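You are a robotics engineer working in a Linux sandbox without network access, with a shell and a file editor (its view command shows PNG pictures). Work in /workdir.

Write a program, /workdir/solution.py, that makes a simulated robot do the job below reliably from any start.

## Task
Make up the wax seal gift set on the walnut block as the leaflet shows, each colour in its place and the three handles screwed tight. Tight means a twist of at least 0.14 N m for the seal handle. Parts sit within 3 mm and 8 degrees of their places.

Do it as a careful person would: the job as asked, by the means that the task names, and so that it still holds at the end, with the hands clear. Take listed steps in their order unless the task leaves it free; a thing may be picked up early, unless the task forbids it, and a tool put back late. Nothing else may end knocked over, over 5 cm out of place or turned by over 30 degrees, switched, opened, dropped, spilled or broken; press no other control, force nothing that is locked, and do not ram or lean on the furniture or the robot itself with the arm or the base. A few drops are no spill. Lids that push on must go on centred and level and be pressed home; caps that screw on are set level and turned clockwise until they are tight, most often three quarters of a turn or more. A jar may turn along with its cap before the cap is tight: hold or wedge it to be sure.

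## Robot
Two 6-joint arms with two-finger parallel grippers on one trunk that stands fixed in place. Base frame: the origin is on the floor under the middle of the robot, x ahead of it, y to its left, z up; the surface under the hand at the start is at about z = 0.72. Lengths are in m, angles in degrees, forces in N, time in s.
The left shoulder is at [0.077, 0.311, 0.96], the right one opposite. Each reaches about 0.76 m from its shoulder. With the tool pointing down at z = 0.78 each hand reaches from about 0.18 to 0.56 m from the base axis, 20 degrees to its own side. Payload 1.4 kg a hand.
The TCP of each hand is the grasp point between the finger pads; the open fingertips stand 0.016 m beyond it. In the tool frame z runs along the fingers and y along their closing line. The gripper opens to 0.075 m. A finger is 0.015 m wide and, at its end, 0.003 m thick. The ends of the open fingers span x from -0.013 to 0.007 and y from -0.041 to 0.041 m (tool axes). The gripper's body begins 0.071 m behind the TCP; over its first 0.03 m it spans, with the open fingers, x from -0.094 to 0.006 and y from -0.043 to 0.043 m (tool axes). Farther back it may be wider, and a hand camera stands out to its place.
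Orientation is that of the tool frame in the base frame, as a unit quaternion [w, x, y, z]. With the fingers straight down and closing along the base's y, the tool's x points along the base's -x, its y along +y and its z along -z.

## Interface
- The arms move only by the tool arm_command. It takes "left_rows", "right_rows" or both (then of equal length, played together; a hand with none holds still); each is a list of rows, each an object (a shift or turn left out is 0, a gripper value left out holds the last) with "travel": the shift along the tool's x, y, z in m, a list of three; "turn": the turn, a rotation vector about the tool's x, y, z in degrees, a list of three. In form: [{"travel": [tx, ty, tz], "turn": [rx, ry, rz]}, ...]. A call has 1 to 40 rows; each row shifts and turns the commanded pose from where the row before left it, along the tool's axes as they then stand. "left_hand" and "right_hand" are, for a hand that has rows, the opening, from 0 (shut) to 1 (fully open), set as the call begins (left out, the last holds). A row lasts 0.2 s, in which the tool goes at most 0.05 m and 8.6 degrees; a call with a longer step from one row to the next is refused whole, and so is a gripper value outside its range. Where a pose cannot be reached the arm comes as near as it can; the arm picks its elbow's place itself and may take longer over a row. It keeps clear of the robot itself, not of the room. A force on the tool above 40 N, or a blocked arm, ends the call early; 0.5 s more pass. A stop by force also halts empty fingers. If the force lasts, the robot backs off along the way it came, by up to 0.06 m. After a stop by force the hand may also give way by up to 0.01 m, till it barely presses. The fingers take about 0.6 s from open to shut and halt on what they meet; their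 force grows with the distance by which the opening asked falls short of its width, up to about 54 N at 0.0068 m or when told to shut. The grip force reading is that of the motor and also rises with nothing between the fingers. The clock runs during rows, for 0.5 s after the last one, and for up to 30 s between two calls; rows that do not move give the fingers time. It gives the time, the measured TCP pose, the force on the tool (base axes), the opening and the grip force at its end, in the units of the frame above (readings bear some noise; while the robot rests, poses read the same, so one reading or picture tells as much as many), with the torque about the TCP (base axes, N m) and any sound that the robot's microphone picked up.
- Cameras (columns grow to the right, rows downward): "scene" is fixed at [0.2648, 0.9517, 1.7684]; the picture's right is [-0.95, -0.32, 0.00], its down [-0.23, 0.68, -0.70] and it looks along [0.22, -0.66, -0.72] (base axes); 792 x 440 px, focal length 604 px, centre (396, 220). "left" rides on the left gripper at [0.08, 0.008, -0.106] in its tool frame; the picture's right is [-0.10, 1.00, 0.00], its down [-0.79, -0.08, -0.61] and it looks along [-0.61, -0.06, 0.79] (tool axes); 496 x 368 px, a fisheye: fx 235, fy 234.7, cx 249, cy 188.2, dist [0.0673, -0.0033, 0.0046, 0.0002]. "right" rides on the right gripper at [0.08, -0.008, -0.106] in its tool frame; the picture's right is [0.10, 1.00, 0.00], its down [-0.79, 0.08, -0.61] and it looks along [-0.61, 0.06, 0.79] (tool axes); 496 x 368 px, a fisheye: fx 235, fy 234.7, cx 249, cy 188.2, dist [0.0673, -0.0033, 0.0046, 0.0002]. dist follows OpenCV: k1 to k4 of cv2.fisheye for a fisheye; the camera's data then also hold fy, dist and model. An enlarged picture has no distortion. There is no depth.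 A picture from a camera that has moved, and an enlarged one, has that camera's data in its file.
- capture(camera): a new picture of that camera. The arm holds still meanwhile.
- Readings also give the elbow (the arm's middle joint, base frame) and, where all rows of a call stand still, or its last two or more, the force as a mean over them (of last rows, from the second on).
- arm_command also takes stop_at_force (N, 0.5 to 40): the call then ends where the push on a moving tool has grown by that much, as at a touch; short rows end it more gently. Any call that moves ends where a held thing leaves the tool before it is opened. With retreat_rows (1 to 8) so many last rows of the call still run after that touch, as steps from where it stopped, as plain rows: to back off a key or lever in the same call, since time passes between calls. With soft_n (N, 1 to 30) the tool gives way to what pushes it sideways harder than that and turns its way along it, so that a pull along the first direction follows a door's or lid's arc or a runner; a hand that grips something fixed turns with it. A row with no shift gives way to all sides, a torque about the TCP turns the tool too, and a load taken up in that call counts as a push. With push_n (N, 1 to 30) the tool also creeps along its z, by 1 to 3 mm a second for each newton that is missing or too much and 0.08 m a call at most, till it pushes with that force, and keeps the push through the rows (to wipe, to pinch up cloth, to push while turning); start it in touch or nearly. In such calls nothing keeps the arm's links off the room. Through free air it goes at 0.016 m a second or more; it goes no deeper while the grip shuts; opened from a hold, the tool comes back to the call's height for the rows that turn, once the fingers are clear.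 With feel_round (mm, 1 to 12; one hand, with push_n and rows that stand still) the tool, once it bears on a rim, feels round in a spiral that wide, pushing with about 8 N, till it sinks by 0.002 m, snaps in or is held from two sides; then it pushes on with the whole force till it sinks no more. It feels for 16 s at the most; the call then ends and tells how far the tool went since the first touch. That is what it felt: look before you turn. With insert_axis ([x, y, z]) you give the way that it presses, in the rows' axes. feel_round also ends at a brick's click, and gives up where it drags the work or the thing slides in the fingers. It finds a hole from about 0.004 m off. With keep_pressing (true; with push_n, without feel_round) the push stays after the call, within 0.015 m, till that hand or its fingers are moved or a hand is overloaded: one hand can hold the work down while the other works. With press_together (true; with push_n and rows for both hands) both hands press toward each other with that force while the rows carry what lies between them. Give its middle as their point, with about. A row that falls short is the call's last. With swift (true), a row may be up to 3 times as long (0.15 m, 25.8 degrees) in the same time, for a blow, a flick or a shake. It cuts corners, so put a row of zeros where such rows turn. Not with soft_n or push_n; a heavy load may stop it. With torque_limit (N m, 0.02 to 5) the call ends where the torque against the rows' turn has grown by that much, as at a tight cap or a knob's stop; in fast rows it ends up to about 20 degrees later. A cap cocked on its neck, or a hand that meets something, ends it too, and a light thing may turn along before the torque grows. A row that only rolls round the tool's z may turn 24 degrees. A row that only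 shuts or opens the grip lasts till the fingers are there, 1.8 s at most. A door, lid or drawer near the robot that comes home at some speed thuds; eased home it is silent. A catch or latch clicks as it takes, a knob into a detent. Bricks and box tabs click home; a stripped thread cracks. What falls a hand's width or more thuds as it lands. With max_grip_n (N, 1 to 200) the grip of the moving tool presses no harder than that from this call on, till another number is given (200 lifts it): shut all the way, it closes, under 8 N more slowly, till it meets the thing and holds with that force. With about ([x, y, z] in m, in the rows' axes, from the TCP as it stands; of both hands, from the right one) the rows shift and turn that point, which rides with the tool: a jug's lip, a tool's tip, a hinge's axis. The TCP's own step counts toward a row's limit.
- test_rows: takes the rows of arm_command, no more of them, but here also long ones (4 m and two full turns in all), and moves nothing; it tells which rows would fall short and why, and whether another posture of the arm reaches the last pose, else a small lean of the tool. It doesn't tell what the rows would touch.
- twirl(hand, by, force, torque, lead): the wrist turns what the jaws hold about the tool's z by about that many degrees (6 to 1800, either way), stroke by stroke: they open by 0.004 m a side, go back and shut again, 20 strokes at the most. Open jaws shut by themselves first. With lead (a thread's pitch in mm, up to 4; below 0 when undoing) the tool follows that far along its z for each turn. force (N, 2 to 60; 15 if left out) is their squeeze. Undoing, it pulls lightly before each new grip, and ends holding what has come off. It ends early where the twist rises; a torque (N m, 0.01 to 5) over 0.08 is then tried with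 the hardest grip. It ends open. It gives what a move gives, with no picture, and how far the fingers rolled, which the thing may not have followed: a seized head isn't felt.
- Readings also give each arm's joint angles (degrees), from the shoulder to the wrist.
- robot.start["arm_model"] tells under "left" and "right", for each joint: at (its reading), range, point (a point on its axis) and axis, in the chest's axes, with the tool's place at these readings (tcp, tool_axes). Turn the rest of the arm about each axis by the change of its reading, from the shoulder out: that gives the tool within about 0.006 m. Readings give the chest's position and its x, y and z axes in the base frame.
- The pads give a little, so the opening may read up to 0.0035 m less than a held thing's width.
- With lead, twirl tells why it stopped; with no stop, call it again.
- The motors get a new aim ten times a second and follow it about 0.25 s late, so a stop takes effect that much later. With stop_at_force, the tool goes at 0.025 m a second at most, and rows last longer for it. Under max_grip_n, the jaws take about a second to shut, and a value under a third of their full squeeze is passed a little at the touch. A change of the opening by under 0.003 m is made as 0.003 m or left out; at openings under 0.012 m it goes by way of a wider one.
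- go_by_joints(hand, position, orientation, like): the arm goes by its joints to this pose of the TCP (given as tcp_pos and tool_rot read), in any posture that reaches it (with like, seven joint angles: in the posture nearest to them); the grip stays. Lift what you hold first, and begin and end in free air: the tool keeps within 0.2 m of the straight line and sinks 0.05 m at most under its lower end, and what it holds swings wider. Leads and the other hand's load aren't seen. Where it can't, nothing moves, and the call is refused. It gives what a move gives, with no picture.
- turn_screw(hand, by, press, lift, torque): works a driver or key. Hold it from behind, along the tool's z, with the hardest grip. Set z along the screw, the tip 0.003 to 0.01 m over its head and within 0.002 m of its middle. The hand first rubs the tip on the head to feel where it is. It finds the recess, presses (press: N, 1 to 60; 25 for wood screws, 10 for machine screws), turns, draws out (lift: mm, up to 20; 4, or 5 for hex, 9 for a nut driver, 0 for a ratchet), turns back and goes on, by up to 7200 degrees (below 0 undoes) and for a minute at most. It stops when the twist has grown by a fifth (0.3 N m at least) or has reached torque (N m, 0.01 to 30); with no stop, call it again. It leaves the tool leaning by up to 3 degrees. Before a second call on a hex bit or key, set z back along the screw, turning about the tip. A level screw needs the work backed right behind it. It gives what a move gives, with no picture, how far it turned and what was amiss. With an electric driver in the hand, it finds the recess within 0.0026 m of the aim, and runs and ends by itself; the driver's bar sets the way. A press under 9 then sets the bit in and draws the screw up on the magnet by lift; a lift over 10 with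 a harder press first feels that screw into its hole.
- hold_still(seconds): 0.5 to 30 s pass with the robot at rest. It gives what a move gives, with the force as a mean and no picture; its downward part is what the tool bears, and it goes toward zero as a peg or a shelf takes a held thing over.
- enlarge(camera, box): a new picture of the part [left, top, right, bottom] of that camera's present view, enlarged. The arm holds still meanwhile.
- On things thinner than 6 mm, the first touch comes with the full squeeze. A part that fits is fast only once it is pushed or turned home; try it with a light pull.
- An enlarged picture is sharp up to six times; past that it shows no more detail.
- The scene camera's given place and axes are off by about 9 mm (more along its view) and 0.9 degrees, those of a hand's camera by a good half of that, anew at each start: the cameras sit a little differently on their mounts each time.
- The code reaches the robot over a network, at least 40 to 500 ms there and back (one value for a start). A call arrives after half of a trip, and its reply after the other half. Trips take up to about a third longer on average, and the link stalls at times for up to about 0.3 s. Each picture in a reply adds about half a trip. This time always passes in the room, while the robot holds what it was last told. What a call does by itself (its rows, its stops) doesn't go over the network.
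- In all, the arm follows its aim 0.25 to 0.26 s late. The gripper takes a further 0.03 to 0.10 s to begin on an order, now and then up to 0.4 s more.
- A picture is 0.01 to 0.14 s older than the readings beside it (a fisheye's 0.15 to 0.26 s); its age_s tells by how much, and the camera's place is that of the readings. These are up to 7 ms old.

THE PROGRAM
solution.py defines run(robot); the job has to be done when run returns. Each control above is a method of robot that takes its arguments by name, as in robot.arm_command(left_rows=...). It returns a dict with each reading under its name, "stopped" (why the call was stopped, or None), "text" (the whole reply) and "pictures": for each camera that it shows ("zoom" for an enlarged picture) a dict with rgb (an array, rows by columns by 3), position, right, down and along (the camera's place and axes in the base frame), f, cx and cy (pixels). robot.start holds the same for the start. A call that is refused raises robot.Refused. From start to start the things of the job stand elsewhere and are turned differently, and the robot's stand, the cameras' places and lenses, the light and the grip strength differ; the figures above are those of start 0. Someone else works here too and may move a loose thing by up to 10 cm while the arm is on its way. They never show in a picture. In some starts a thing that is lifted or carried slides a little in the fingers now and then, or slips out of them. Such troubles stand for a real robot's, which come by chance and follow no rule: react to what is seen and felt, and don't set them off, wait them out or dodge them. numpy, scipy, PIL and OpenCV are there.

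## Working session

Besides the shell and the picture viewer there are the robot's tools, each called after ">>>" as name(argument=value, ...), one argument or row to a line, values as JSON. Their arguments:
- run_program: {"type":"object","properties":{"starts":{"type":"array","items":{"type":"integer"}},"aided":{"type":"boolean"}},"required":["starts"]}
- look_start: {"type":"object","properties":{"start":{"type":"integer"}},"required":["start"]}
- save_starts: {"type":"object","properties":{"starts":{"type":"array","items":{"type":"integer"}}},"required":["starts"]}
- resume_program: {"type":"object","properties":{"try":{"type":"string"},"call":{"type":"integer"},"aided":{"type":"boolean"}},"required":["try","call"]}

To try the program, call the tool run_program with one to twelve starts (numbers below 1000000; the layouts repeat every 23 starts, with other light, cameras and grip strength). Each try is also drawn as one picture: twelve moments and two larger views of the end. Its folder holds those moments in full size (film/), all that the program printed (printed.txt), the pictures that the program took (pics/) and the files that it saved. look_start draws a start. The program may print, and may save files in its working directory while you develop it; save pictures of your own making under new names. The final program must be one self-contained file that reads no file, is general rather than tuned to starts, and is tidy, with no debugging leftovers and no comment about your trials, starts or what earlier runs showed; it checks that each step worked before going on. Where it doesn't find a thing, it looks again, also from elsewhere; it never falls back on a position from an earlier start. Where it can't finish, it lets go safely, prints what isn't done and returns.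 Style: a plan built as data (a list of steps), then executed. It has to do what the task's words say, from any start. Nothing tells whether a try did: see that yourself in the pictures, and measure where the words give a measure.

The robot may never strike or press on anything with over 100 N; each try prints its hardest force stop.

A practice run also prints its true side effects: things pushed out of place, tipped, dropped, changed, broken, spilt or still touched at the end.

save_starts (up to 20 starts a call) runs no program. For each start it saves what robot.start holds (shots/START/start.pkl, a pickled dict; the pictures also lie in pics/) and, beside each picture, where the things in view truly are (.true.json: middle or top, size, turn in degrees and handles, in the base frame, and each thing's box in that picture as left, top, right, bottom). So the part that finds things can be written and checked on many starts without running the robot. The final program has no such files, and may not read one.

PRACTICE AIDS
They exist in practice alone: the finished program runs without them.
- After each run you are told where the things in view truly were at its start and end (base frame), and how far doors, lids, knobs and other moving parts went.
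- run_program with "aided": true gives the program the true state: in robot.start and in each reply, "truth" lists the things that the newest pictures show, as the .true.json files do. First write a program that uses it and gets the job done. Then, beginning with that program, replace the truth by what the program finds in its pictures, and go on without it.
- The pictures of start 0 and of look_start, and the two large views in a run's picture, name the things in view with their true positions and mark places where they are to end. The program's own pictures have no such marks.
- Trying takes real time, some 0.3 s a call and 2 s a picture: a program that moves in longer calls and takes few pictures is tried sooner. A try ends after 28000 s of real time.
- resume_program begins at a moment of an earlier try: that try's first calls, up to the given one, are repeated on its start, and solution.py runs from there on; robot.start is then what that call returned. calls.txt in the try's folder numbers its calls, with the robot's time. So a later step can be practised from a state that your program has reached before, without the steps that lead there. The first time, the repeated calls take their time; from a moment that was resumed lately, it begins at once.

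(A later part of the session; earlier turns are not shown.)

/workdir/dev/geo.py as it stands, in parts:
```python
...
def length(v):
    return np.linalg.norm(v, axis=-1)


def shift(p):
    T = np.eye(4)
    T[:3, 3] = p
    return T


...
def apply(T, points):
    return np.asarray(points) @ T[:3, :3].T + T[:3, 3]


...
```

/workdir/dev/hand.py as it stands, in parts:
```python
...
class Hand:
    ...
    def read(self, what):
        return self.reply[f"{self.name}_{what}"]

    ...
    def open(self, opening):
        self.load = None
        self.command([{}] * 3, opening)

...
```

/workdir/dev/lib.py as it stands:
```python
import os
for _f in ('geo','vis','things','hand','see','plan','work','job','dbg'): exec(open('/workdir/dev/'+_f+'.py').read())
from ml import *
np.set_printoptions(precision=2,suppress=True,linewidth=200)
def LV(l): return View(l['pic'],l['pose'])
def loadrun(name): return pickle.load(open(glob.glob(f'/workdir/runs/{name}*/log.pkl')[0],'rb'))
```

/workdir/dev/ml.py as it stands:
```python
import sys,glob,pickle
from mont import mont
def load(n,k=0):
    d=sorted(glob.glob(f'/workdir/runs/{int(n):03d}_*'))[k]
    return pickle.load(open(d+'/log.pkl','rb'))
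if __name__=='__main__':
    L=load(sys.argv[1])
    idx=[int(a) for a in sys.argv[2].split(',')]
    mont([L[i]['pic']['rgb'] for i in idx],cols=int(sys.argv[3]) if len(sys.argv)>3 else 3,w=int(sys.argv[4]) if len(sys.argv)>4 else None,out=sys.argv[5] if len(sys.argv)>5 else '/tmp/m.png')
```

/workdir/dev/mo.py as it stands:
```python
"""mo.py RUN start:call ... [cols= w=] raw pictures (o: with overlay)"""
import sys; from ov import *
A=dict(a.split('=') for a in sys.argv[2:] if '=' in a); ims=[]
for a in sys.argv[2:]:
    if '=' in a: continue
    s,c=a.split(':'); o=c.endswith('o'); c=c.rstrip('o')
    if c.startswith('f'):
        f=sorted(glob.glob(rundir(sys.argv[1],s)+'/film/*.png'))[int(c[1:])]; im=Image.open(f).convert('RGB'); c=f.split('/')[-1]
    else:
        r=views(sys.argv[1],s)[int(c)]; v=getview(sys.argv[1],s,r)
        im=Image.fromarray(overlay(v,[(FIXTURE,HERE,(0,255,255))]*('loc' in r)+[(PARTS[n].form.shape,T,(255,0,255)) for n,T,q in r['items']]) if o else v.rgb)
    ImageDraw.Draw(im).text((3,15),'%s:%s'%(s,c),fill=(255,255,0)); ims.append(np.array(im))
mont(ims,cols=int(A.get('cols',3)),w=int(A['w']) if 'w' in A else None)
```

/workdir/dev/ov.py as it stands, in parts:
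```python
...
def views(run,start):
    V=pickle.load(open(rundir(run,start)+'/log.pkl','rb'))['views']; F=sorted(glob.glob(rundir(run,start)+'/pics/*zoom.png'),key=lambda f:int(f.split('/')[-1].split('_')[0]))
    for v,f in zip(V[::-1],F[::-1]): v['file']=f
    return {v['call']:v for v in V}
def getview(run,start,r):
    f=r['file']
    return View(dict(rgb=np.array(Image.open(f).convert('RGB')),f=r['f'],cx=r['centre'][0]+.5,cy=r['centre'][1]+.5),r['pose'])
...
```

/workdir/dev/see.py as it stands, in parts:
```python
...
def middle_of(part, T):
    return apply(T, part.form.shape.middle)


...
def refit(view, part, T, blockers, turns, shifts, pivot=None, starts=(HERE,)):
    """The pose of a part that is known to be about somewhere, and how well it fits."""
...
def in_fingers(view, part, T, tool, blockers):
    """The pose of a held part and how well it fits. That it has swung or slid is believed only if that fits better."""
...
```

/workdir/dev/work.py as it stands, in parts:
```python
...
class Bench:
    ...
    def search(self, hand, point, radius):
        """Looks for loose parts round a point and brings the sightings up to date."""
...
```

```bash
cd /workdir; grep -n "does not show on" runs/03[01]*/trace.txt runs/02*/trace.txt | head; n=$(grep -n "does not show on" runs/031_start76/trace.txt | head -1 | cut -d: -f1); sed -n $((n-32)),${n}p runs/031_start76/trace.txt | cut -c1-220; cat dev/c70.py dev/c71.py
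```

```text
runs/030_start25/trace.txt:443:606  992 SETBACK the pink handle does not show on its die
runs/031_start76/trace.txt:583:781 1370 SETBACK the yellow handle does not show on its die
runs/031_start79/trace.txt:470:620 1060 SETBACK the pink handle does not show on its die
runs/031_start79/trace.txt:499:643 1101 SETBACK the pink handle does not show on its die
runs/024_start0/trace.txt:292:242  554 SETBACK the teal handle does not show on its die
runs/024_start3/trace.txt:339:286  777 SETBACK the teal handle does not show on its die
runs/024_start3/trace.txt:361:298  808 SETBACK the teal handle does not show on its die
runs/024_start3/trace.txt:383:310  839 SETBACK the teal handle does not show on its die
runs/024_start3/trace.txt:417:331  899 SETBACK the teal handle does not show on its die
runs/024_start6/trace.txt:372:312  767 SETBACK the teal handle does not show on its die
739 1300  put False [-189.4 -248.9  -19.7] r[-70.9 -59.5 -80.1]
744 1313    loc q0.50 shown0.34 [-0.2 -0.2 -0.3] [ 1.6 -1.5  1. ]
744 1313    anchor right 15 innov [-0.2 -0.2 -0.3] [ 1.6 -1.5  1. ] bias [-1.9  0.  -0.  -0.2 -1.7 -2.9] base [527.7 -47.1 747.7]
744 1313    fit yellow handle q0.61 at [-188.3 -252.6   22.2] t83.8 moved [-0.3 -0.9 -0.1] [ 0.   0.2 -0.3] TRUE[1 1 0] t83
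747 1317   ! right F [ 0.5 -3.1 16.4]  
748 1318   ! right F [ 0.1 -2.3 15.3]  
748 1318   pressed [-0.1  0.7  2.6] [ 0.4  0.1 -0.2] F [0.1, -2.3, 15.3] M [-0.1, -0.02, 0.04] w25.3
749 1319   ! right F [-0.1 -3.1 14.8]  
754 1327    see yellow ha 0.82 [-185 -213  -16] t84 TRUE[3 1 0] t83
754 1327  take right  cost 1.0 w27 open49 lean33 roll0 skew0 room34
757 1333    see yellow ha 0.75 [-185 -213  -15] t88 TRUE[ 3  1 -1] t83
757 1333  take right  cost -0.5 w27 open49 lean37 roll4 skew0 room34
762 1340   shut w25.3 g37.6 F [-0.6, 0.5, 1.7]
764 1342   lag [ 1.9  0.7 -2.2]
765 1342    fit yellow handle q0.88 at [-191.  -249.5   24.7] t87.5 moved [ 0.4  0.7 -0.4] [-0.   0.5 -0.9] TRUE[2 1 0] t84
765 1342  put True [-32.  -40.   14.2] r[  -0.   -0. -102.]
768 1349    loc q0.47 shown0.60 [-0.2 -0.1 -0. ] [-1.6 -0.6  0.5]
768 1349    anchor right 16 innov [-0.2 -0.1 -0. ] [-1.6 -0.6  0.5] bias [-1.9  0.   0.  -0.3 -1.7 -2.9] base [527.7 -47.  747.5]
768 1349    fit yellow handle q0.69 at [-34.5 -43.6  43. ] t2.5 moved [-1.5  0.2 -3.7] [0.  0.4 0.1] TRUE[ 1 -1  1] t2
770 1352   lag [ 0.  -0.7 -0.3]
771 1352    loc q0.49 shown0.66 [-0. -0.  0.] [0.3 0.1 0.2]
771 1352    anchor right 17 innov [-0.2 -0.1  0. ] [-1.1 -0.5  0.6] bias [-1.9  0.   0.1 -0.3 -1.7 -2.9] base [527.7 -46.9 747.2]
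771 1352    fit yellow handle q0.63 at [-30.3 -35.9  19.7] t0.4 moved [ 0.6 -0.2  9.3] [ 1.1  4.6 -2.3] TRUE[ 0 -6  3] t4
773 1356   pressed [-0.3  1.5  3.1] [ 0.3 -0.3  0.2] F [-2.0, -1.9, 3.3] M [-0.03, 0.08, -0.01] w25.3
774 1356    loc q0.49 shown0.67 [ 0.1  0.  -0.2] [ 0.9 -2.2  0.4]
774 1356    anchor right 18 innov [-0.1 -0.1 -0.2] [-0.  -2.6  1. ] bias [-1.9  0.   0.1 -0.4 -1.7 -2.9] base [527.8 -46.9 746.9]
774 1356    fit yellow handle q0.59 at [-30.9 -39.7  14.6] t2.0 moved [-2.3  0.9  1.8] [ 0.8  2.1 -0.8] TRUE[-3 -8  3] t4
774 1356   corner 0.7
778 1360  stroke right 156 lean10
781 1370    loc q0.37 shown0.42 [ 0.3 -0.2  0.1] [ 0.2 -1.3 -0.4]
781 1370    fit triangular die q0.73 at [-31.7 -39.7  -6.3] t1.4 moved [-0.9 -1.1  0.3] [0.  0.5 0.5] TRUE[-1  5 -1] t0
781 1370    fit yellow handle q0.10 at [-32.2 -39.6  16.1] t5.9 moved [-4.8  2.5 -0.1] [1.6 2.9 1.2] TRUE[68 -3 -6] t0
781 1370 SETBACK the yellow handle does not show on its die
from lib import *
import sys,re
R=[]
for run in sys.argv[1:]:
  for d in sorted(glob.glob('/workdir/runs/%03d_start*'%int(run))):
    L=pickle.load(open(d+'/log.pkl','rb')); V={v['call']:v for v in L['views']}
    cur=None
    for l in open(d+'/trace.txt'):
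        if ' put True' in l: cur=dict(d=d.split('/')[-1],c=[],calls=[],tr=[]); R.append(cur)
        elif 'STEP' in l or ' stroke' in l: cur=None
        elif cur is not None and 'corner' in l:
            cur['c'].append(float(l.split()[-1])); cur['calls'].append(int(l.split()[0])); v=V[cur['calls'][-1]]
            n,T,q=v['items'][-1]; cur['name']=n; cur['tr'].append(last)
            if 'steep' not in cur:
                eye=v['pose'][:3,3]; cur['steep']=angle(eye-T[:3,3],Z); cur['dist']=length(eye-middle_of(PARTS[n],T))
                tool=v['pose']@inv(v['mount']); cur['lean']=angle(tool[:3,2],-Z); cur['roll']=angle(tool[:3,1],Z)-90; cur['hx']=(inv(T)@tool)[:3,3]*1000; cur['yaw']=angle(tool[:3,1],T[:3,1])
        if ' fit ' in l: last=l[l.find('TRUE'):].strip()
R=[r for r in R if r['c']]
for k in ('handle','stick','die','light'):
    S=sorted([r for r in R if k in r['name']],key=lambda r:r['steep']); print(k,len(S),'mean tries %.2f'%np.mean([len(r['c']) for r in S]))
    for r in S:
        if len(r['c'])>(0 if k=='handle' and r['steep']<30 else 1): print('  ',r['d'],r['calls'][0],r['name'][:6],'view %.0f d%.0f lean %.0f roll %.0f'%(r['steep'],r['dist']*1000,r['lean'],r['roll']),r['hx'].round(),r['c'],r['tr'][-1])
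    a=np.array([[r['steep'],len(r['c'])] for r in S])
    print([(lo,int(((a[:,0]>=lo)&(a[:,0]<lo+10)).sum()),round(a[(a[:,0]>=lo)&(a[:,0]<lo+10),1].mean(),1)) for lo in range(0,90,10) if ((a[:,0]>=lo)&(a[:,0]<lo+10)).any()])
from lib import *
import sys,re
num=lambda s:np.array([float(x) for x in re.findall(r'-?\d+\.?\d*',s)])
R=[]
for run in sys.argv[1:]:
  for d in sorted(glob.glob('/workdir/runs/%03d_start*'%int(run))):
    L=pickle.load(open(d+'/log.pkl','rb')); V={v['call']:v for v in L['views']}; calls=sorted(V)
    cur=None; n=0
    for l in open(d+'/trace.txt'):
        if ' put True' in l: cur=num(l.split('True')[1])[:3]*MM; n=0
        elif 'STEP' in l or ' stroke' in l: cur=None
        elif ' pressed ' in l: pr=num(l.split('pressed')[1])
        elif cur is not None and 'corner' in l:
            c=int(l.split()[0]); v=V[c]; u=V[calls[calls.index(c)-1]]; n+=1
            if not u['items']: continue
            name,T,q=v['items'][-1]; _,U,_=u['items'][-1]; f=PARTS[name].form
            tool=v['pose']@inv(v['mount']); fw=unit(tool[:3,2]*[1,1,0]); aw=unit((cur-v['pose'][:3,3])*[1,1,0]); side=np.cross(Z,aw)
            low=lambda T:(middle_of(PARTS[name],T) if f is STICK else T[:3,3])-cur
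            R.append(dict(d=d.split('/')[-1],c=c,n=n,name=name,ok=float(l.split()[-1])<(2 if f is HANDLE else 3.4),lean=angle(tool[:3,2],-Z),fw=fw@aw,hover=[low(U)@aw*1e3,low(U)@side*1e3],end=[low(T)@aw*1e3,low(T)@side*1e3],lag=[pr[:3]@aw,pr[:3]@side,pr[2]],hand=v['hand']))
for k in ('handle','stick','die','light'):
    S=[r for r in R if k in r['name'] and r['n']==1]
    for ok in (True,False):
        s=[r for r in S if r['ok']==ok]
        if s: print(k,ok,len(s),*['%s %s±%s'%(key,np.mean([r[key] for r in s],0).round(1),np.std([r[key] for r in s],0).round(1)) for key in ('hover','end','lag','lean')])
    for r in S:
        if not r['ok']: print('    ',r['d'],r['c'],r['hand'],'lean %.0f fw %.1f'%(r['lean'],r['fw']),*[np.round(r[key],1) for key in ('hover','end','lag')])
```

```bash
cd /workdir/dev; cat lib.py ov.py; cat > c80.py <<'E'
from lib import *
import sys,re
for run in sys.argv[1:]:
  for d in sorted(glob.glob('/workdir/runs/%03d_start*'%int(run))):
    L=pickle.load(open(d+'/log.pkl','rb')); V={v['call']:v for v in L['views']}
    lines=open(d+'/trace.txt').read().split('\n'); cur=None; prev=None
    for l in lines:
        if ' fit ' in l and 'handle' in l:
            c=int(l.split()[0]); v=V[c]
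            if v['load']:
                m=re.search(r'q([\d.]+).*TRUE\[(.*?)\] t(\d+)',l); n,T,q=v['items'][-1]
                tool=v['pose']@inv(v['mount']); foot=(inv(tool)@T)[:3,3]*1000
                e=(c,n[:4],q,foot,m and m.group(2),T[2,3]*1000)
                if cur is not None: cur.append(e)
                prev=e
        elif ' put True' in l and prev and abs(int(l.split()[0])-prev[0])<2: cur=[prev]
        elif (' stroke' in l or 'SETBACK' in l) and cur:
            print(d.split('/')[-1],cur[0][0],cur[0][1],' | '.join('q%.2f %s z%.0f'%(e[2],(e[3]-cur[0][3]).round().astype(int),e[5]) for e in cur[:6]),len(cur)); cur=None
E
OMP_NUM_THREADS=1 python3 c80.py 30 31
```

```text
import os
for _f in ('geo','vis','things','hand','see','plan','work','job','dbg'): exec(open('/workdir/dev/'+_f+'.py').read())
from ml import *
np.set_printoptions(precision=2,suppress=True,linewidth=200)
def LV(l): return View(l['pic'],l['pose'])
def loadrun(name): return pickle.load(open(glob.glob(f'/workdir/runs/{name}*/log.pkl')[0],'rb'))
"""ov.py RUN START calls [cols width]: overlays"""
from lib import *
from PIL import Image, ImageDraw
def rundir(run,start): return glob.glob(f'/workdir/runs/{int(run):03d}_start{start}')[0]
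def views(run,start):
    V=pickle.load(open(rundir(run,start)+'/log.pkl','rb'))['views']; F=sorted(glob.glob(rundir(run,start)+'/pics/*zoom.png'),key=lambda f:int(f.split('/')[-1].split('_')[0]))
    for v,f in zip(V[::-1],F[::-1]): v['file']=f
    return {v['call']:v for v in V}
def getview(run,start,r):
    f=r['file']
    return View(dict(rgb=np.array(Image.open(f).convert('RGB')),f=r['f'],cx=r['centre'][0]+.5,cy=r['centre'][1]+.5),r['pose'])
if __name__=='__main__':
    run,start=sys.argv[1:3]; V=views(run,start); ims=[]; calls=[]
    for a in sys.argv[3].split(','):
        lo,hi=map(int,(a+'-'+a).split('-')[:2]); calls+=[c for c in V if lo<=c<=hi]
    for c in calls:
        r=V[c]; v=getview(run,start,r)
        im=Image.fromarray(overlay(v,[(FIXTURE,HERE,(0,255,255))]*('loc' in r)+[(PARTS[n].form.shape,T,(255,0,255)) for n,T,q in r['items']]))
        ImageDraw.Draw(im).text((3,15),'call %d'%c,fill=(255,255,0)); ims.append(np.array(im))
    mont(ims,cols=int(sys.argv[4]) if len(sys.argv)>4 else 3,w=int(sys.argv[5]) if len(sys.argv)>5 else None)
030_start1 314 teal q0.90 [0 0 0] z24 | q0.82 [ 0  0 -1] z45 | q0.78 [ 0  0 -1] z23 | q0.75 [ 0  0 -1] z19 | q0.77 [ 0  0 -1] z22 | q0.76 [ 2  0 -4] z15 6
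030_start1 510 pink q0.75 [0 0 0] z23 | q0.62 [0 0 0] z45 2
030_start1 543 pink q0.89 [0 0 0] z23 | q0.84 [0 0 0] z44 | q0.83 [0 0 0] z23 | q0.82 [ 1  0 -1] z14 4
030_start1 709 yell q0.80 [0 0 0] z35 | q0.64 [ 0  0 -1] z42 | q0.59 [ 0  0 -1] z21 | q0.60 [ 1  0 -4] z18 | q0.59 [ 1  0 -4] z21 | q0.56 [ 1  0 -3] z18 8
030_start10 433 teal q0.88 [0 0 0] z22 | q0.81 [0 0 0] z47 | q0.83 [0 0 0] z24 | q0.84 [ 1  0 -2] z15 4
030_start10 600 pink q0.88 [0 0 0] z22 | q0.86 [0 0 0] z45 | q0.85 [0 0 0] z23 | q0.77 [ 1  0 -1] z14 4
030_start10 766 yell q0.49 [0 0 0] z35 | q0.64 [0 0 0] z44 | q0.60 [0 0 0] z22 | q0.50 [ 3  2 11] z11 | q0.50 [ 3  2 11] z11 5
030_start25 403 teal q0.90 [0 0 0] z23 | q0.78 [0 0 0] z48 | q0.83 [0 0 0] z24 | q0.80 [ 1  0 -1] z14 4
030_start25 577 pink q0.88 [0 0 0] z21 | q0.77 [-1  0 -1] z44 | q0.74 [ 2 -2  2] z21 | q0.81 [ 3 -3  3] z16 | q0.83 [ 2 -3  3] z25 | q0.82 [ 4 -3  5] z16 8
030_start25 635 pink q0.46 [0 0 0] z52 | q0.62 [0 0 0] z44 | q0.56 [0 0 0] z24 | q0.52 [0 0 0] z14 | q0.52 [0 0 0] z14 5
030_start25 809 yell q0.81 [0 0 0] z32 1
030_start25 857 yell q0.88 [0 0 0] z23 | q0.64 [0 0 0] z45 | q0.68 [0 0 0] z22 | q0.69 [ 1  0 -1] z14 4
030_start28 380 teal q0.59 [0 0 0] z28 | q0.62 [-1  0  0] z45 | q0.58 [0 0 0] z22 | q0.54 [-1  0  0] z15 | q0.54 [-1  0  0] z15 5
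030_start28 548 pink q0.88 [0 0 0] z24 | q0.85 [0 0 0] z44 | q0.81 [0 0 0] z21 | q0.79 [ 1  0 -1] z18 | q0.83 [ 1  0 -2] z21 | q0.82 [ 1  0 -3] z18 8
030_start28 746 yell q0.85 [0 0 0] z32 | q0.68 [0 0 0] z43 | q0.71 [ 1  0 -3] z24 | q0.65 [ 5  0 -8] z18 | q0.71 [ 5  0 -8] z19 | q0.71 [  7   0 -11] z14 6
030_start3 446 teal q0.90 [0 0 0] z22 | q0.80 [0 0 0] z47 | q0.82 [0 0 0] z25 | q0.77 [ 1  0 -1] z15 4
030_start3 647 pink q0.90 [0 0 0] z21 | q0.82 [0 0 0] z49 | q0.79 [0 0 0] z25 | q0.79 [ 1  0 -2] z18 | q0.79 [ 1  0 -2] z22 | q0.81 [ 3  0 -4] z15 6
030_start3 844 yell q0.90 [0 0 0] z23 | q0.79 [0 0 0] z43 | q0.76 [0 0 0] z22 | q0.76 [ 1  0 -1] z14 4
030_start31 353 teal q0.64 [0 0 0] z32 | q0.66 [0 0 0] z40 | q0.59 [0 0 0] z20 | q0.63 [0 0 0] z13 4
030_start31 520 pink q0.88 [0 0 0] z30 | q0.80 [0 0 0] z42 | q0.82 [0 0 0] z24 | q0.81 [0 0 0] z18 | q0.85 [0 0 0] z21 | q0.80 [ 1  0 -2] z14 6
030_start31 682 yell q0.64 [0 0 0] z37 | q0.71 [0 0 0] z41 | q0.68 [ 1  0 -1] z24 | q0.56 [ 1  0 -1] z13 4
030_start34 467 teal q0.90 [0 0 0] z21 | q0.80 [0 0 0] z45 | q0.82 [0 0 0] z25 | q0.77 [0 0 0] z14 4
030_start34 683 pink q0.90 [0 0 0] z20 | q0.88 [0 0 0] z42 | q0.85 [0 0 0] z22 | q0.84 [0 0 0] z14 4
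030_start34 885 yell q0.91 [0 0 0] z26 | q0.73 [ 1  0 -1] z42 | q0.76 [ 0  0 -1] z22 | q0.76 [ 1  0 -2] z18 | q0.75 [ 1  0 -2] z23 | q0.73 [ 3  0 -5] z14 6
030_start4 519 teal q0.90 [0 0 0] z22 | q0.88 [0 0 0] z46 | q0.80 [0 0 0] z24 | q0.81 [0 0 0] z14 4
030_start4 698 pink q0.91 [0 0 0] z21 | q0.85 [0 0 0] z44 | q0.81 [0 0 0] z22 | q0.81 [0 0 0] z14 4
030_start4 882 yell q0.59 [0 0 0] z30 | q0.54 [0 0 0] z43 | q0.54 [0 0 0] z43 | q0.59 [ 1  0 -1] z23 | q0.58 [1 0 0] z14 5
030_start7 368 teal q0.90 [0 0 0] z22 | q0.86 [0 0 0] z44 | q0.83 [0 0 0] z24 | q0.84 [ 0  0 -1] z14 4
030_start7 571 pink q0.89 [0 0 0] z22 | q0.89 [0 0 0] z42 | q0.83 [0 0 0] z22 | q0.83 [0 0 0] z14 4
030_start7 767 yell q0.90 [0 0 0] z23 | q0.64 [ 0  0 -3] z44 | q0.70 [ 0  0 -2] z22 | q0.64 [ 2  0 -5] z19 | q0.74 [ 2  0 -4] z19 | q0.65 [ 4  0 -9] z18 8
030_start9 438 teal q0.88 [0 0 0] z20 | q0.82 [0 0 0] z46 | q0.83 [0 0 0] z24 | q0.84 [1 0 0] z14 4
030_start9 659 pink q0.89 [0 0 0] z21 | q0.89 [0 0 0] z46 | q0.87 [0 0 0] z24 | q0.84 [0 0 0] z14 4
030_start9 841 yell q0.86 [0 0 0] z23 | q0.79 [0 0 0] z44 | q0.77 [0 0 0] z23 | q0.78 [ 1  0 -2] z14 4
031_start69 356 teal q0.90 [0 0 0] z30 | q0.80 [0 0 0] z45 | q0.81 [0 0 0] z24 | q0.80 [ 2  0 -3] z15 4
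031_start69 565 pink q0.90 [0 0 0] z22 | q0.70 [-1  0  3] z46 | q0.72 [0 0 0] z26 | q0.65 [ 1  0 -2] z18 | q0.62 [1 0 0] z21 | q0.58 [0 0 3] z13 6
031_start69 757 yell q0.88 [0 0 0] z24 | q0.65 [0 0 0] z45 | q0.68 [ 0  0 -1] z24 | q0.67 [ 3  0 -5] z18 | q0.68 [ 4  0 -5] z21 | q0.64 [ 5  0 -6] z17 9
031_start71 469 teal q0.90 [0 0 0] z23 | q0.76 [0 0 0] z46 | q0.76 [0 0 0] z25 | q0.77 [ 2  0 -3] z19 | q0.78 [ 3  0 -3] z22 | q0.77 [ 5  0 -7] z15 6
031_start71 645 pink q0.63 [0 0 0] z17 | q0.50 [ 1  0 -1] z46 | q0.50 [ 1  0 -1] z46 | q0.46 [ 1  0 -1] z20 | q0.46 [ 1  0 -1] z20 | q0.50 [ 0 -1 -1] z14 7
031_start71 819 yell q0.79 [0 0 0] z31 | q0.51 [0 0 1] z44 | q0.51 [0 0 1] z44 | q0.50 [-1  0  2] z22 | q0.50 [-1  0  2] z22 | q0.53 [-1  0  4] z14 7
031_start72 433 teal q0.89 [0 0 0] z22 | q0.78 [0 0 0] z46 | q0.81 [0 0 0] z23 | q0.70 [ 2  0 -4] z18 | q0.80 [ 2  0 -2] z21 | q0.79 [ 4  0 -5] z14 6
031_start72 638 pink q0.89 [0 0 0] z22 | q0.75 [0 0 0] z47 | q0.77 [0 0 0] z24 | q0.73 [0 0 0] z14 4
031_start72 856 yell q0.89 [0 0 0] z21 | q0.63 [0 0 0] z43 | q0.65 [0 0 0] z22 | q0.66 [0 0 0] z14 4
031_start73 456 teal q0.91 [0 0 0] z20 | q0.86 [0 0 0] z46 | q0.87 [0 0 0] z24 | q0.84 [0 0 0] z14 4
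031_start73 632 pink q0.89 [0 0 0] z22 | q0.74 [0 0 0] z42 | q0.74 [0 0 0] z23 | q0.68 [ 1  0 -1] z14 4
031_start73 798 yell q0.63 [0 0 0] z29 | q0.62 [0 1 0] z44 | q0.58 [0 1 0] z21 | q0.61 [0 1 0] z17 | q0.61 [0 1 0] z23 | q0.61 [-1  0 -1] z13 6
031_start74 407 teal q0.89 [0 0 0] z22 | q0.83 [0 0 1] z46 | q0.85 [0 0 1] z24 | q0.85 [0 0 0] z15 4
031_start74 567 pink q0.92 [0 0 0] z25 | q0.89 [0 0 0] z44 | q0.83 [0 0 0] z22 | q0.83 [0 0 0] z14 4
031_start74 758 yell q0.82 [0 0 0] z32 | q0.65 [0 0 0] z44 | q0.67 [0 0 0] z22 | q0.65 [ 1  0 -1] z18 | q0.64 [ 1  0 -1] z21 | q0.65 [ 4  0 -6] z14 6
031_start75 544 teal q0.89 [0 0 0] z20 | q0.83 [0 0 0] z45 | q0.86 [0 0 0] z25 | q0.79 [ 1  0 -1] z14 4
031_start75 730 pink q0.87 [0 0 0] z27 | q0.70 [ 2  0 -2] z43 | q0.66 [ 2  0 -2] z22 | q0.67 [2 1 0] z13 4
031_start75 943 yell q0.90 [0 0 0] z23 | q0.66 [ 1  0 -1] z43 | q0.66 [ 0  0 -1] z22 | q0.66 [ 2  0 -4] z19 | q0.66 [ 2  0 -3] z21 | q0.63 [ 3 -1 -6] z15 6
031_start76 391 teal q0.86 [0 0 0] z24 | q0.77 [0 0 0] z44 | q0.76 [0 0 1] z23 | q0.76 [0 1 0] z14 4
031_start76 582 pink q0.89 [0 0 0] z25 | q0.81 [0 0 0] z44 | q0.81 [0 0 0] z23 | q0.79 [ 1  0 -1] z14 4
031_start76 765 yell q0.88 [0 0 0] z25 | q0.69 [ 0  0 -1] z43 | q0.63 [-1  0  5] z20 | q0.59 [-1  0  6] z15 4
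031_start76 815 yell q0.53 [0 0 0] z55 | q0.61 [1 0 2] z40 | q0.59 [0 0 3] z23 | q0.57 [1 0 3] z16 4
031_start77 358 teal q0.59 [0 0 0] z32 | q0.59 [0 0 0] z46 | q0.58 [0 0 0] z22 | q0.56 [0 0 0] z19 | q0.58 [0 0 0] z24 | q0.52 [-2  1 -2] z15 7
031_start77 531 pink q0.85 [0 0 0] z30 | q0.79 [-1  0  2] z45 | q0.83 [0 0 0] z24 | q0.78 [ 1  0 -2] z14 4
031_start77 692 yell q0.71 [0 0 0] z38 | q0.68 [0 0 0] z43 | q0.64 [0 0 0] z23 | q0.60 [1 0 0] z14 4
031_start79 397 teal q0.88 [0 0 0] z21 | q0.78 [0 0 0] z46 | q0.82 [0 0 0] z26 | q0.82 [ 0  0 -1] z15 4
031_start79 562 pink q0.87 [0 0 0] z23 | q0.83 [0 0 0] z44 | q0.81 [0 0 0] z22 | q0.76 [ 0  0 -1] z18 | q0.82 [ 1  0 -1] z23 | q0.62 [ 2  0 -3] z18 8
031_start79 774 yell q0.50 [0 0 0] z34 | q0.60 [0 0 0] z43 | q0.58 [0 0 0] z22 | q0.58 [0 0 0] z13 4
031_start80 427 teal q0.92 [0 0 0] z24 | q0.86 [0 0 0] z43 | q0.84 [0 0 0] z20 | q0.83 [ 1  0 -1] z17 | q0.83 [ 1  0 -1] z19 | q0.80 [ 1  0 -2] z18 10
031_start80 668 pink q0.91 [0 0 0] z23 | q0.82 [0 0 0] z45 | q0.86 [0 0 0] z26 | q0.84 [0 0 0] z14 4
031_start80 853 yell q0.84 [0 0 0] z25 | q0.65 [0 0 0] z43 | q0.70 [0 0 0] z22 | q0.74 [0 0 0] z18 | q0.74 [0 0 0] z22 | q0.67 [ 2  0 -2] z15 6
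```

```bash
cd /workdir/dev; OMP_NUM_THREADS=1 python3 mo.py 31 76:768o 76:771o 76:774o 76:768 76:771 76:774 cols=3 w=620; grep -n "fit yellow" ../runs/030_start10/trace.txt | head -8
```

```text
565:766 1403    fit yellow handle q0.49 at [-98.8 -20.3  34.5] t97.1 moved [-0.7 -0.3 -0.3] [ 1.8  1.3 -0.9] TRUE[ 1 -2  0] t97
566:766 1403    fit yellow handle q0.49 at [-98.8 -20.3  34.5] t97.1 moved [-0.6 -0.2 -0.3] [ 1.8  1.3 -0.9] TRUE[ 1 -2  0] t97
569:769 1412    fit yellow handle q0.64 at [-31.8 -36.2  43.8] t1.5 moved [ 0.3 -0.1  2.2] [-0.  -0.  -0.3] TRUE[ 2 -1  2] t1
572:772 1416    fit yellow handle q0.60 at [-31.1 -37.8  21.5] t0.9 moved [ 0.  -0.1  2.9] [-0.  -0.  -0.1] TRUE[ 2 -1  1] t1
575:775 1419    fit yellow handle q0.54 at [-31.6 -40.   13.2] t0.3 moved [ 0.1 -0.1  0.2] [0.  0.1 0.2] TRUE[ 2 -1  1] t1
576:775 1419    fit yellow handle q0.50 at [-36.7 -50.2  10.7] t8.6 moved [-7.8  3.7 -6.5] [-2.3 -5.1 -2.8] TRUE[4 4 4] t1
581:782 1438    fit yellow handle q0.74 at [-31.8 -39.6  14.5] t1.4 moved [ 3.6 -1.3 -0.3] [-1.  -2.9 -1.8] TRUE[ 2 -1  0] t0
585:785 1441    fit yellow handle q0.73 at [-31.8 -39.6  14.4] t1.5 moved [ 3.9 -1.5 -0.6] [-1.2 -3.1  0.1] TRUE[ 2 -1  0] t0
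```

View /tmp/m.png

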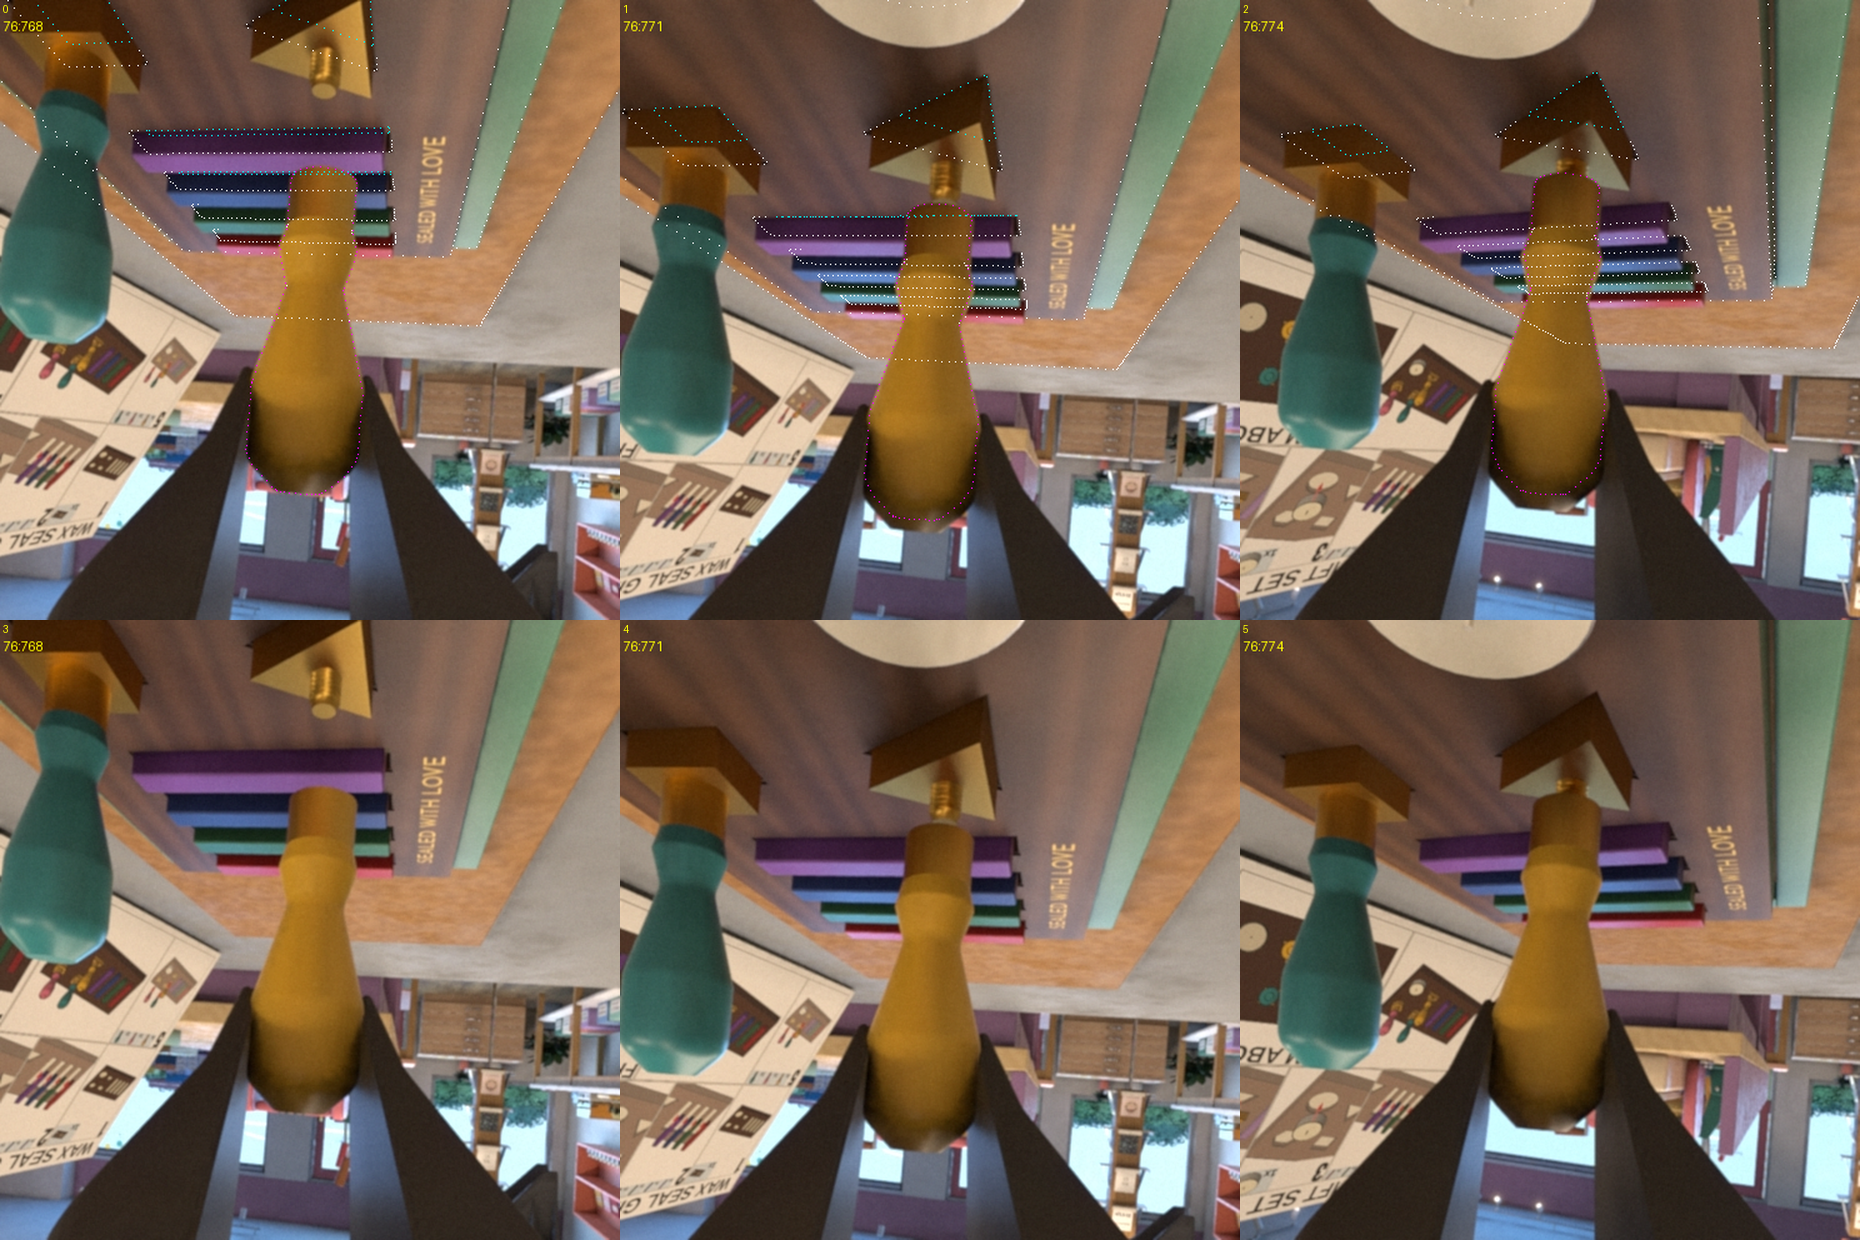

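```bash
cd /workdir/dev; cat > c81.py <<'E'
"""replay in-hand fits in chains"""
from ov import *
import sys
def old(view, part, T, tool, blockers): return in_fingers(view, part, T, tool, blockers)
def make(margin,stiff=0.15):
  def new(view, part, T, tool, blockers):
    closing, pads = tool[:3, 1], apply(tool, 10 * MM * Z)
    across, spin = np.outer(closing, closing), np.outer(T[:3, 2], T[:3, 2])
    turns,pivot = 1.5 * np.eye(3) + 7 * (across + spin), apply(inv(T), pads)
    firm = refit(view, part, T, blockers, turns, stiff*np.eye(3)+0.3*across, pivot)
    free = in_fingers(view, part, T, tool, blockers)
    return free if free[1]>firm[1]+margin else firm
  return new
M=dict(old=old,m03=make(.03),m07=make(.07))
out=[]
for run in sys.argv[2:]:
  for d in sorted(glob.glob('/workdir/runs/%03d_start*'%int(run))):
    s=d.split('start')[-1]; V=views(run,s); holds=None; last=None; B=None
    for c in sorted(V):
        r=V[c]
        for t in r['truth'] or []:
            if 'walnut' in t['name']: B=t
        if not r['load'] or not r['items'] or not any(k in r['load'][0] for k in sys.argv[1].split(',')): holds=None; continue
        name,hold=r['load']; part=PARTS[name]; v=getview(run,s,r); tool=r['pose']@inv(r['mount'])
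        if holds is None or last!=name: holds={k:hold for k in M}; n=0
        last=name; n+=1
        bl=[(FINGERS[q], tool @ shift(q * Y * r['width'] / 2)) for q in (-1, 1)] + [(PALM, tool)]+[(PARTS[k].form.shape,T) for k,T in r['placed'].items()]
        row=dict(d=d.split('/')[-1],c=c,name=name,n=n,shown=r['shown'])
        for k,f in M.items():
            T,q=f(v,part,tool@inv(holds[k]),tool,bl); holds[k]=inv(T)@tool
            o=np.array(B['centre'])+[0,0,.01]; m=middle_of(part,T)
            t=min([t for t in r['truth'] if name.split()[-1] in t['name']],key=lambda t:length(t['centre']-o-m),default=None)
            row[k]=(q,T,None if t is None else (t['centre']-o-m)*1000, t and t['tilt'])
        out.append(row)
pickle.dump(out,open('c81_%s.pkl'%sys.argv[2],'wb'))
E
cat > c82.py <<'E'
from lib import *
import sys
R=[r for f in sys.argv[1:] for r in pickle.load(open('c81_%s.pkl'%f,'rb'))]
K=[k for k in R[0] if k not in ('d','c','name','n','shown')]
for kind in ('yellow','teal','pink','die','stick','light'):
  S=[r for r in R if kind in r['name'] and r['shown']>.2 and r['old'][2] is not None and r['n']>1 and abs(r['old'][1][0,3])<.07 and abs(r['old'][1][1,3])<.13]
  if not S: continue
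  for k in K:
    E=np.array([r[k][2] for r in S]); print(kind,k,len(S),'mean',E.mean(0),'sd',E.std(0),'z>1.7',(abs(E[:,2])>1.7).sum(),'xy>3',(length(E[:,:2])>3).sum(),'q %.3f'%np.mean([r[k][0] for r in S]))
  for r in S:
    if max(length(r[k][2]-r['old'][2]) for k in K)>1.5: print('   ',r['d'],r['c'],r['n'],*['%s q%.2f %s'%(k,r[k][0],r[k][2].round(1)) for k in K])
E
export OMP_NUM_THREADS=1; (timeout 550 python3 c81.py handle 30 & timeout 550 python3 c81.py handle 31; wait); python3 c82.py 30 31
```

```text
yellow old 86 mean [ 0.13 -0.39  0.4 ] sd [0.8  1.9  0.83] z>1.7 7 xy>3 4 q 0.647
yellow m03 86 mean [ 0.21 -0.04  0.31] sd [0.6  0.86 0.68] z>1.7 6 xy>3 0 q 0.645
yellow m07 86 mean [0.23 0.1  0.26] sd [0.61 0.77 0.58] z>1.7 3 xy>3 0 q 0.644
    030_start28 752 3 old q0.71 [ 1.   0.9 -1.5] m03 q0.70 [ 0.1 -1.6  0. ] m07 q0.70 [ 0.1 -1.6  0. ]
    030_start7 771 2 old q0.64 [ 0.1  1.4 -1.5] m03 q0.64 [-0.6 -0.9 -0.3] m07 q0.64 [-0.5 -0.4 -0.4]
    030_start7 774 3 old q0.70 [ 0.6  1.7 -1.2] m03 q0.68 [ 0.5  1.2 -1.3] m07 q0.65 [ 0.  -0.5 -0.3]
    031_start69 762 2 old q0.65 [ 0.8 -1.9  0.3] m03 q0.64 [ 0.9 -1.2  0.2] m07 q0.62 [ 1.1 -0.4  0. ]
    031_start69 774 6 old q0.64 [-0.4 -2.8  1.1] m03 q0.66 [0.3 0.1 0.3] m07 q0.62 [0.4 0.7 0.3]
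    031_start69 777 7 old q0.58 [-1.5 -8.   2.2] m03 q0.66 [ 0.2 -0.6  0. ] m07 q0.66 [ 0.3 -0.1  0.1]
    031_start69 781 8 old q0.48 [-2.3 -7.6  1.8] m03 q0.56 [ 0.2 -0.4  0.4] m07 q0.52 [ 0.4 -0.   0.5]
    031_start74 761 2 old q0.65 [-0.4 -2.3 -0.3] m03 q0.64 [-0.2 -1.8 -0.3] m07 q0.62 [ 0.1 -0.5 -0.5]
    031_start74 767 4 old q0.65 [ 0.3 -1.2  0.4] m03 q0.65 [ 0.4 -0.9  0.3] m07 q0.64 [0.7 0.3 0.3]
    031_start74 771 5 old q0.64 [ 0.1 -1.2 -0.3] m03 q0.65 [ 0.2 -0.9 -0.3] m07 q0.61 [ 0.5  0.3 -0.3]
    031_start76 771 3 old q0.63 [-1.5 -6.9  2.8] m03 q0.66 [-0.2 -1.4  0.5] m07 q0.66 [-0.2 -1.4  0.5]
    031_start76 774 4 old q0.59 [-3.5 -8.6  2.9] m03 q0.63 [-0.5 -1.2 -0.1] m07 q0.63 [-0.5 -1.2 -0.1]
teal old 70 mean [ 0.52 -0.62 -0.04] sd [0.73 0.75 0.49] z>1.7 0 xy>3 0 q 0.780
teal m03 70 mean [ 0.49 -0.62 -0.06] sd [0.77 0.84 0.54] z>1.7 0 xy>3 0 q 0.778
teal m07 70 mean [ 0.58 -0.55 -0.09] sd [0.72 0.87 0.56] z>1.7 0 xy>3 0 q 0.774
    031_start69 360 2 old q0.80 [ 1.3 -0.3 -0.2] m03 q0.79 [ 1.5  0.1 -0.2] m07 q0.75 [ 2.1  1.4 -0.2]
    031_start69 363 3 old q0.81 [ 0.5 -0.1 -0.1] m03 q0.80 [ 0.7  0.2 -0.1] m07 q0.75 [ 1.3  1.5 -0.1]
    031_start69 366 4 old q0.80 [ 0.6 -0.  -0.8] m03 q0.81 [ 0.7  0.2 -0.7] m07 q0.78 [ 1.3  1.4 -0.7]
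pink old 68 mean [ 0.33 -0.62  0.44] sd [0.7  1.21 0.89] z>1.7 8 xy>3 5 q 0.770
pink m03 68 mean [ 0.37 -0.55  0.4 ] sd [0.63 1.16 0.86] z>1.7 6 xy>3 4 q 0.769
pink m07 68 mean [ 0.41 -0.37  0.36] sd [0.51 1.03 0.81] z>1.7 6 xy>3 2 q 0.762
    030_start25 592 6 old q0.82 [ 1.6 -3.9  2.9] m03 q0.82 [ 1.5 -3.9  2.9] m07 q0.79 [ 0.9 -1.1  2.2]
    031_start69 569 2 old q0.70 [-0.8 -0.5  0.2] m03 q0.70 [-0.2  0.9 -0.9] m07 q0.70 [-0.2  0.9 -0.9]
    031_start69 578 5 old q0.62 [-0.3 -1.4  0.7] m03 q0.64 [ 0.3  0.2 -0.3] m07 q0.64 [ 0.3  0.2 -0.3]
    031_start69 581 6 old q0.58 [-1.1 -2.9  2. ] m03 q0.62 [ 0.1  0.9 -0.3] m07 q0.62 [ 0.1  0.9 -0.3]
    031_start71 652 3 old q0.46 [ 0.4  0.9 -0.6] m03 q0.45 [0.5 0.4 0.9] m07 q0.45 [0.5 0.4 0.9]
    031_start75 741 4 old q0.67 [-1.4 -2.3  1.4] m03 q0.67 [-1.4 -2.4  1.4] m07 q0.64 [-0.5 -0.4  0.4]
```

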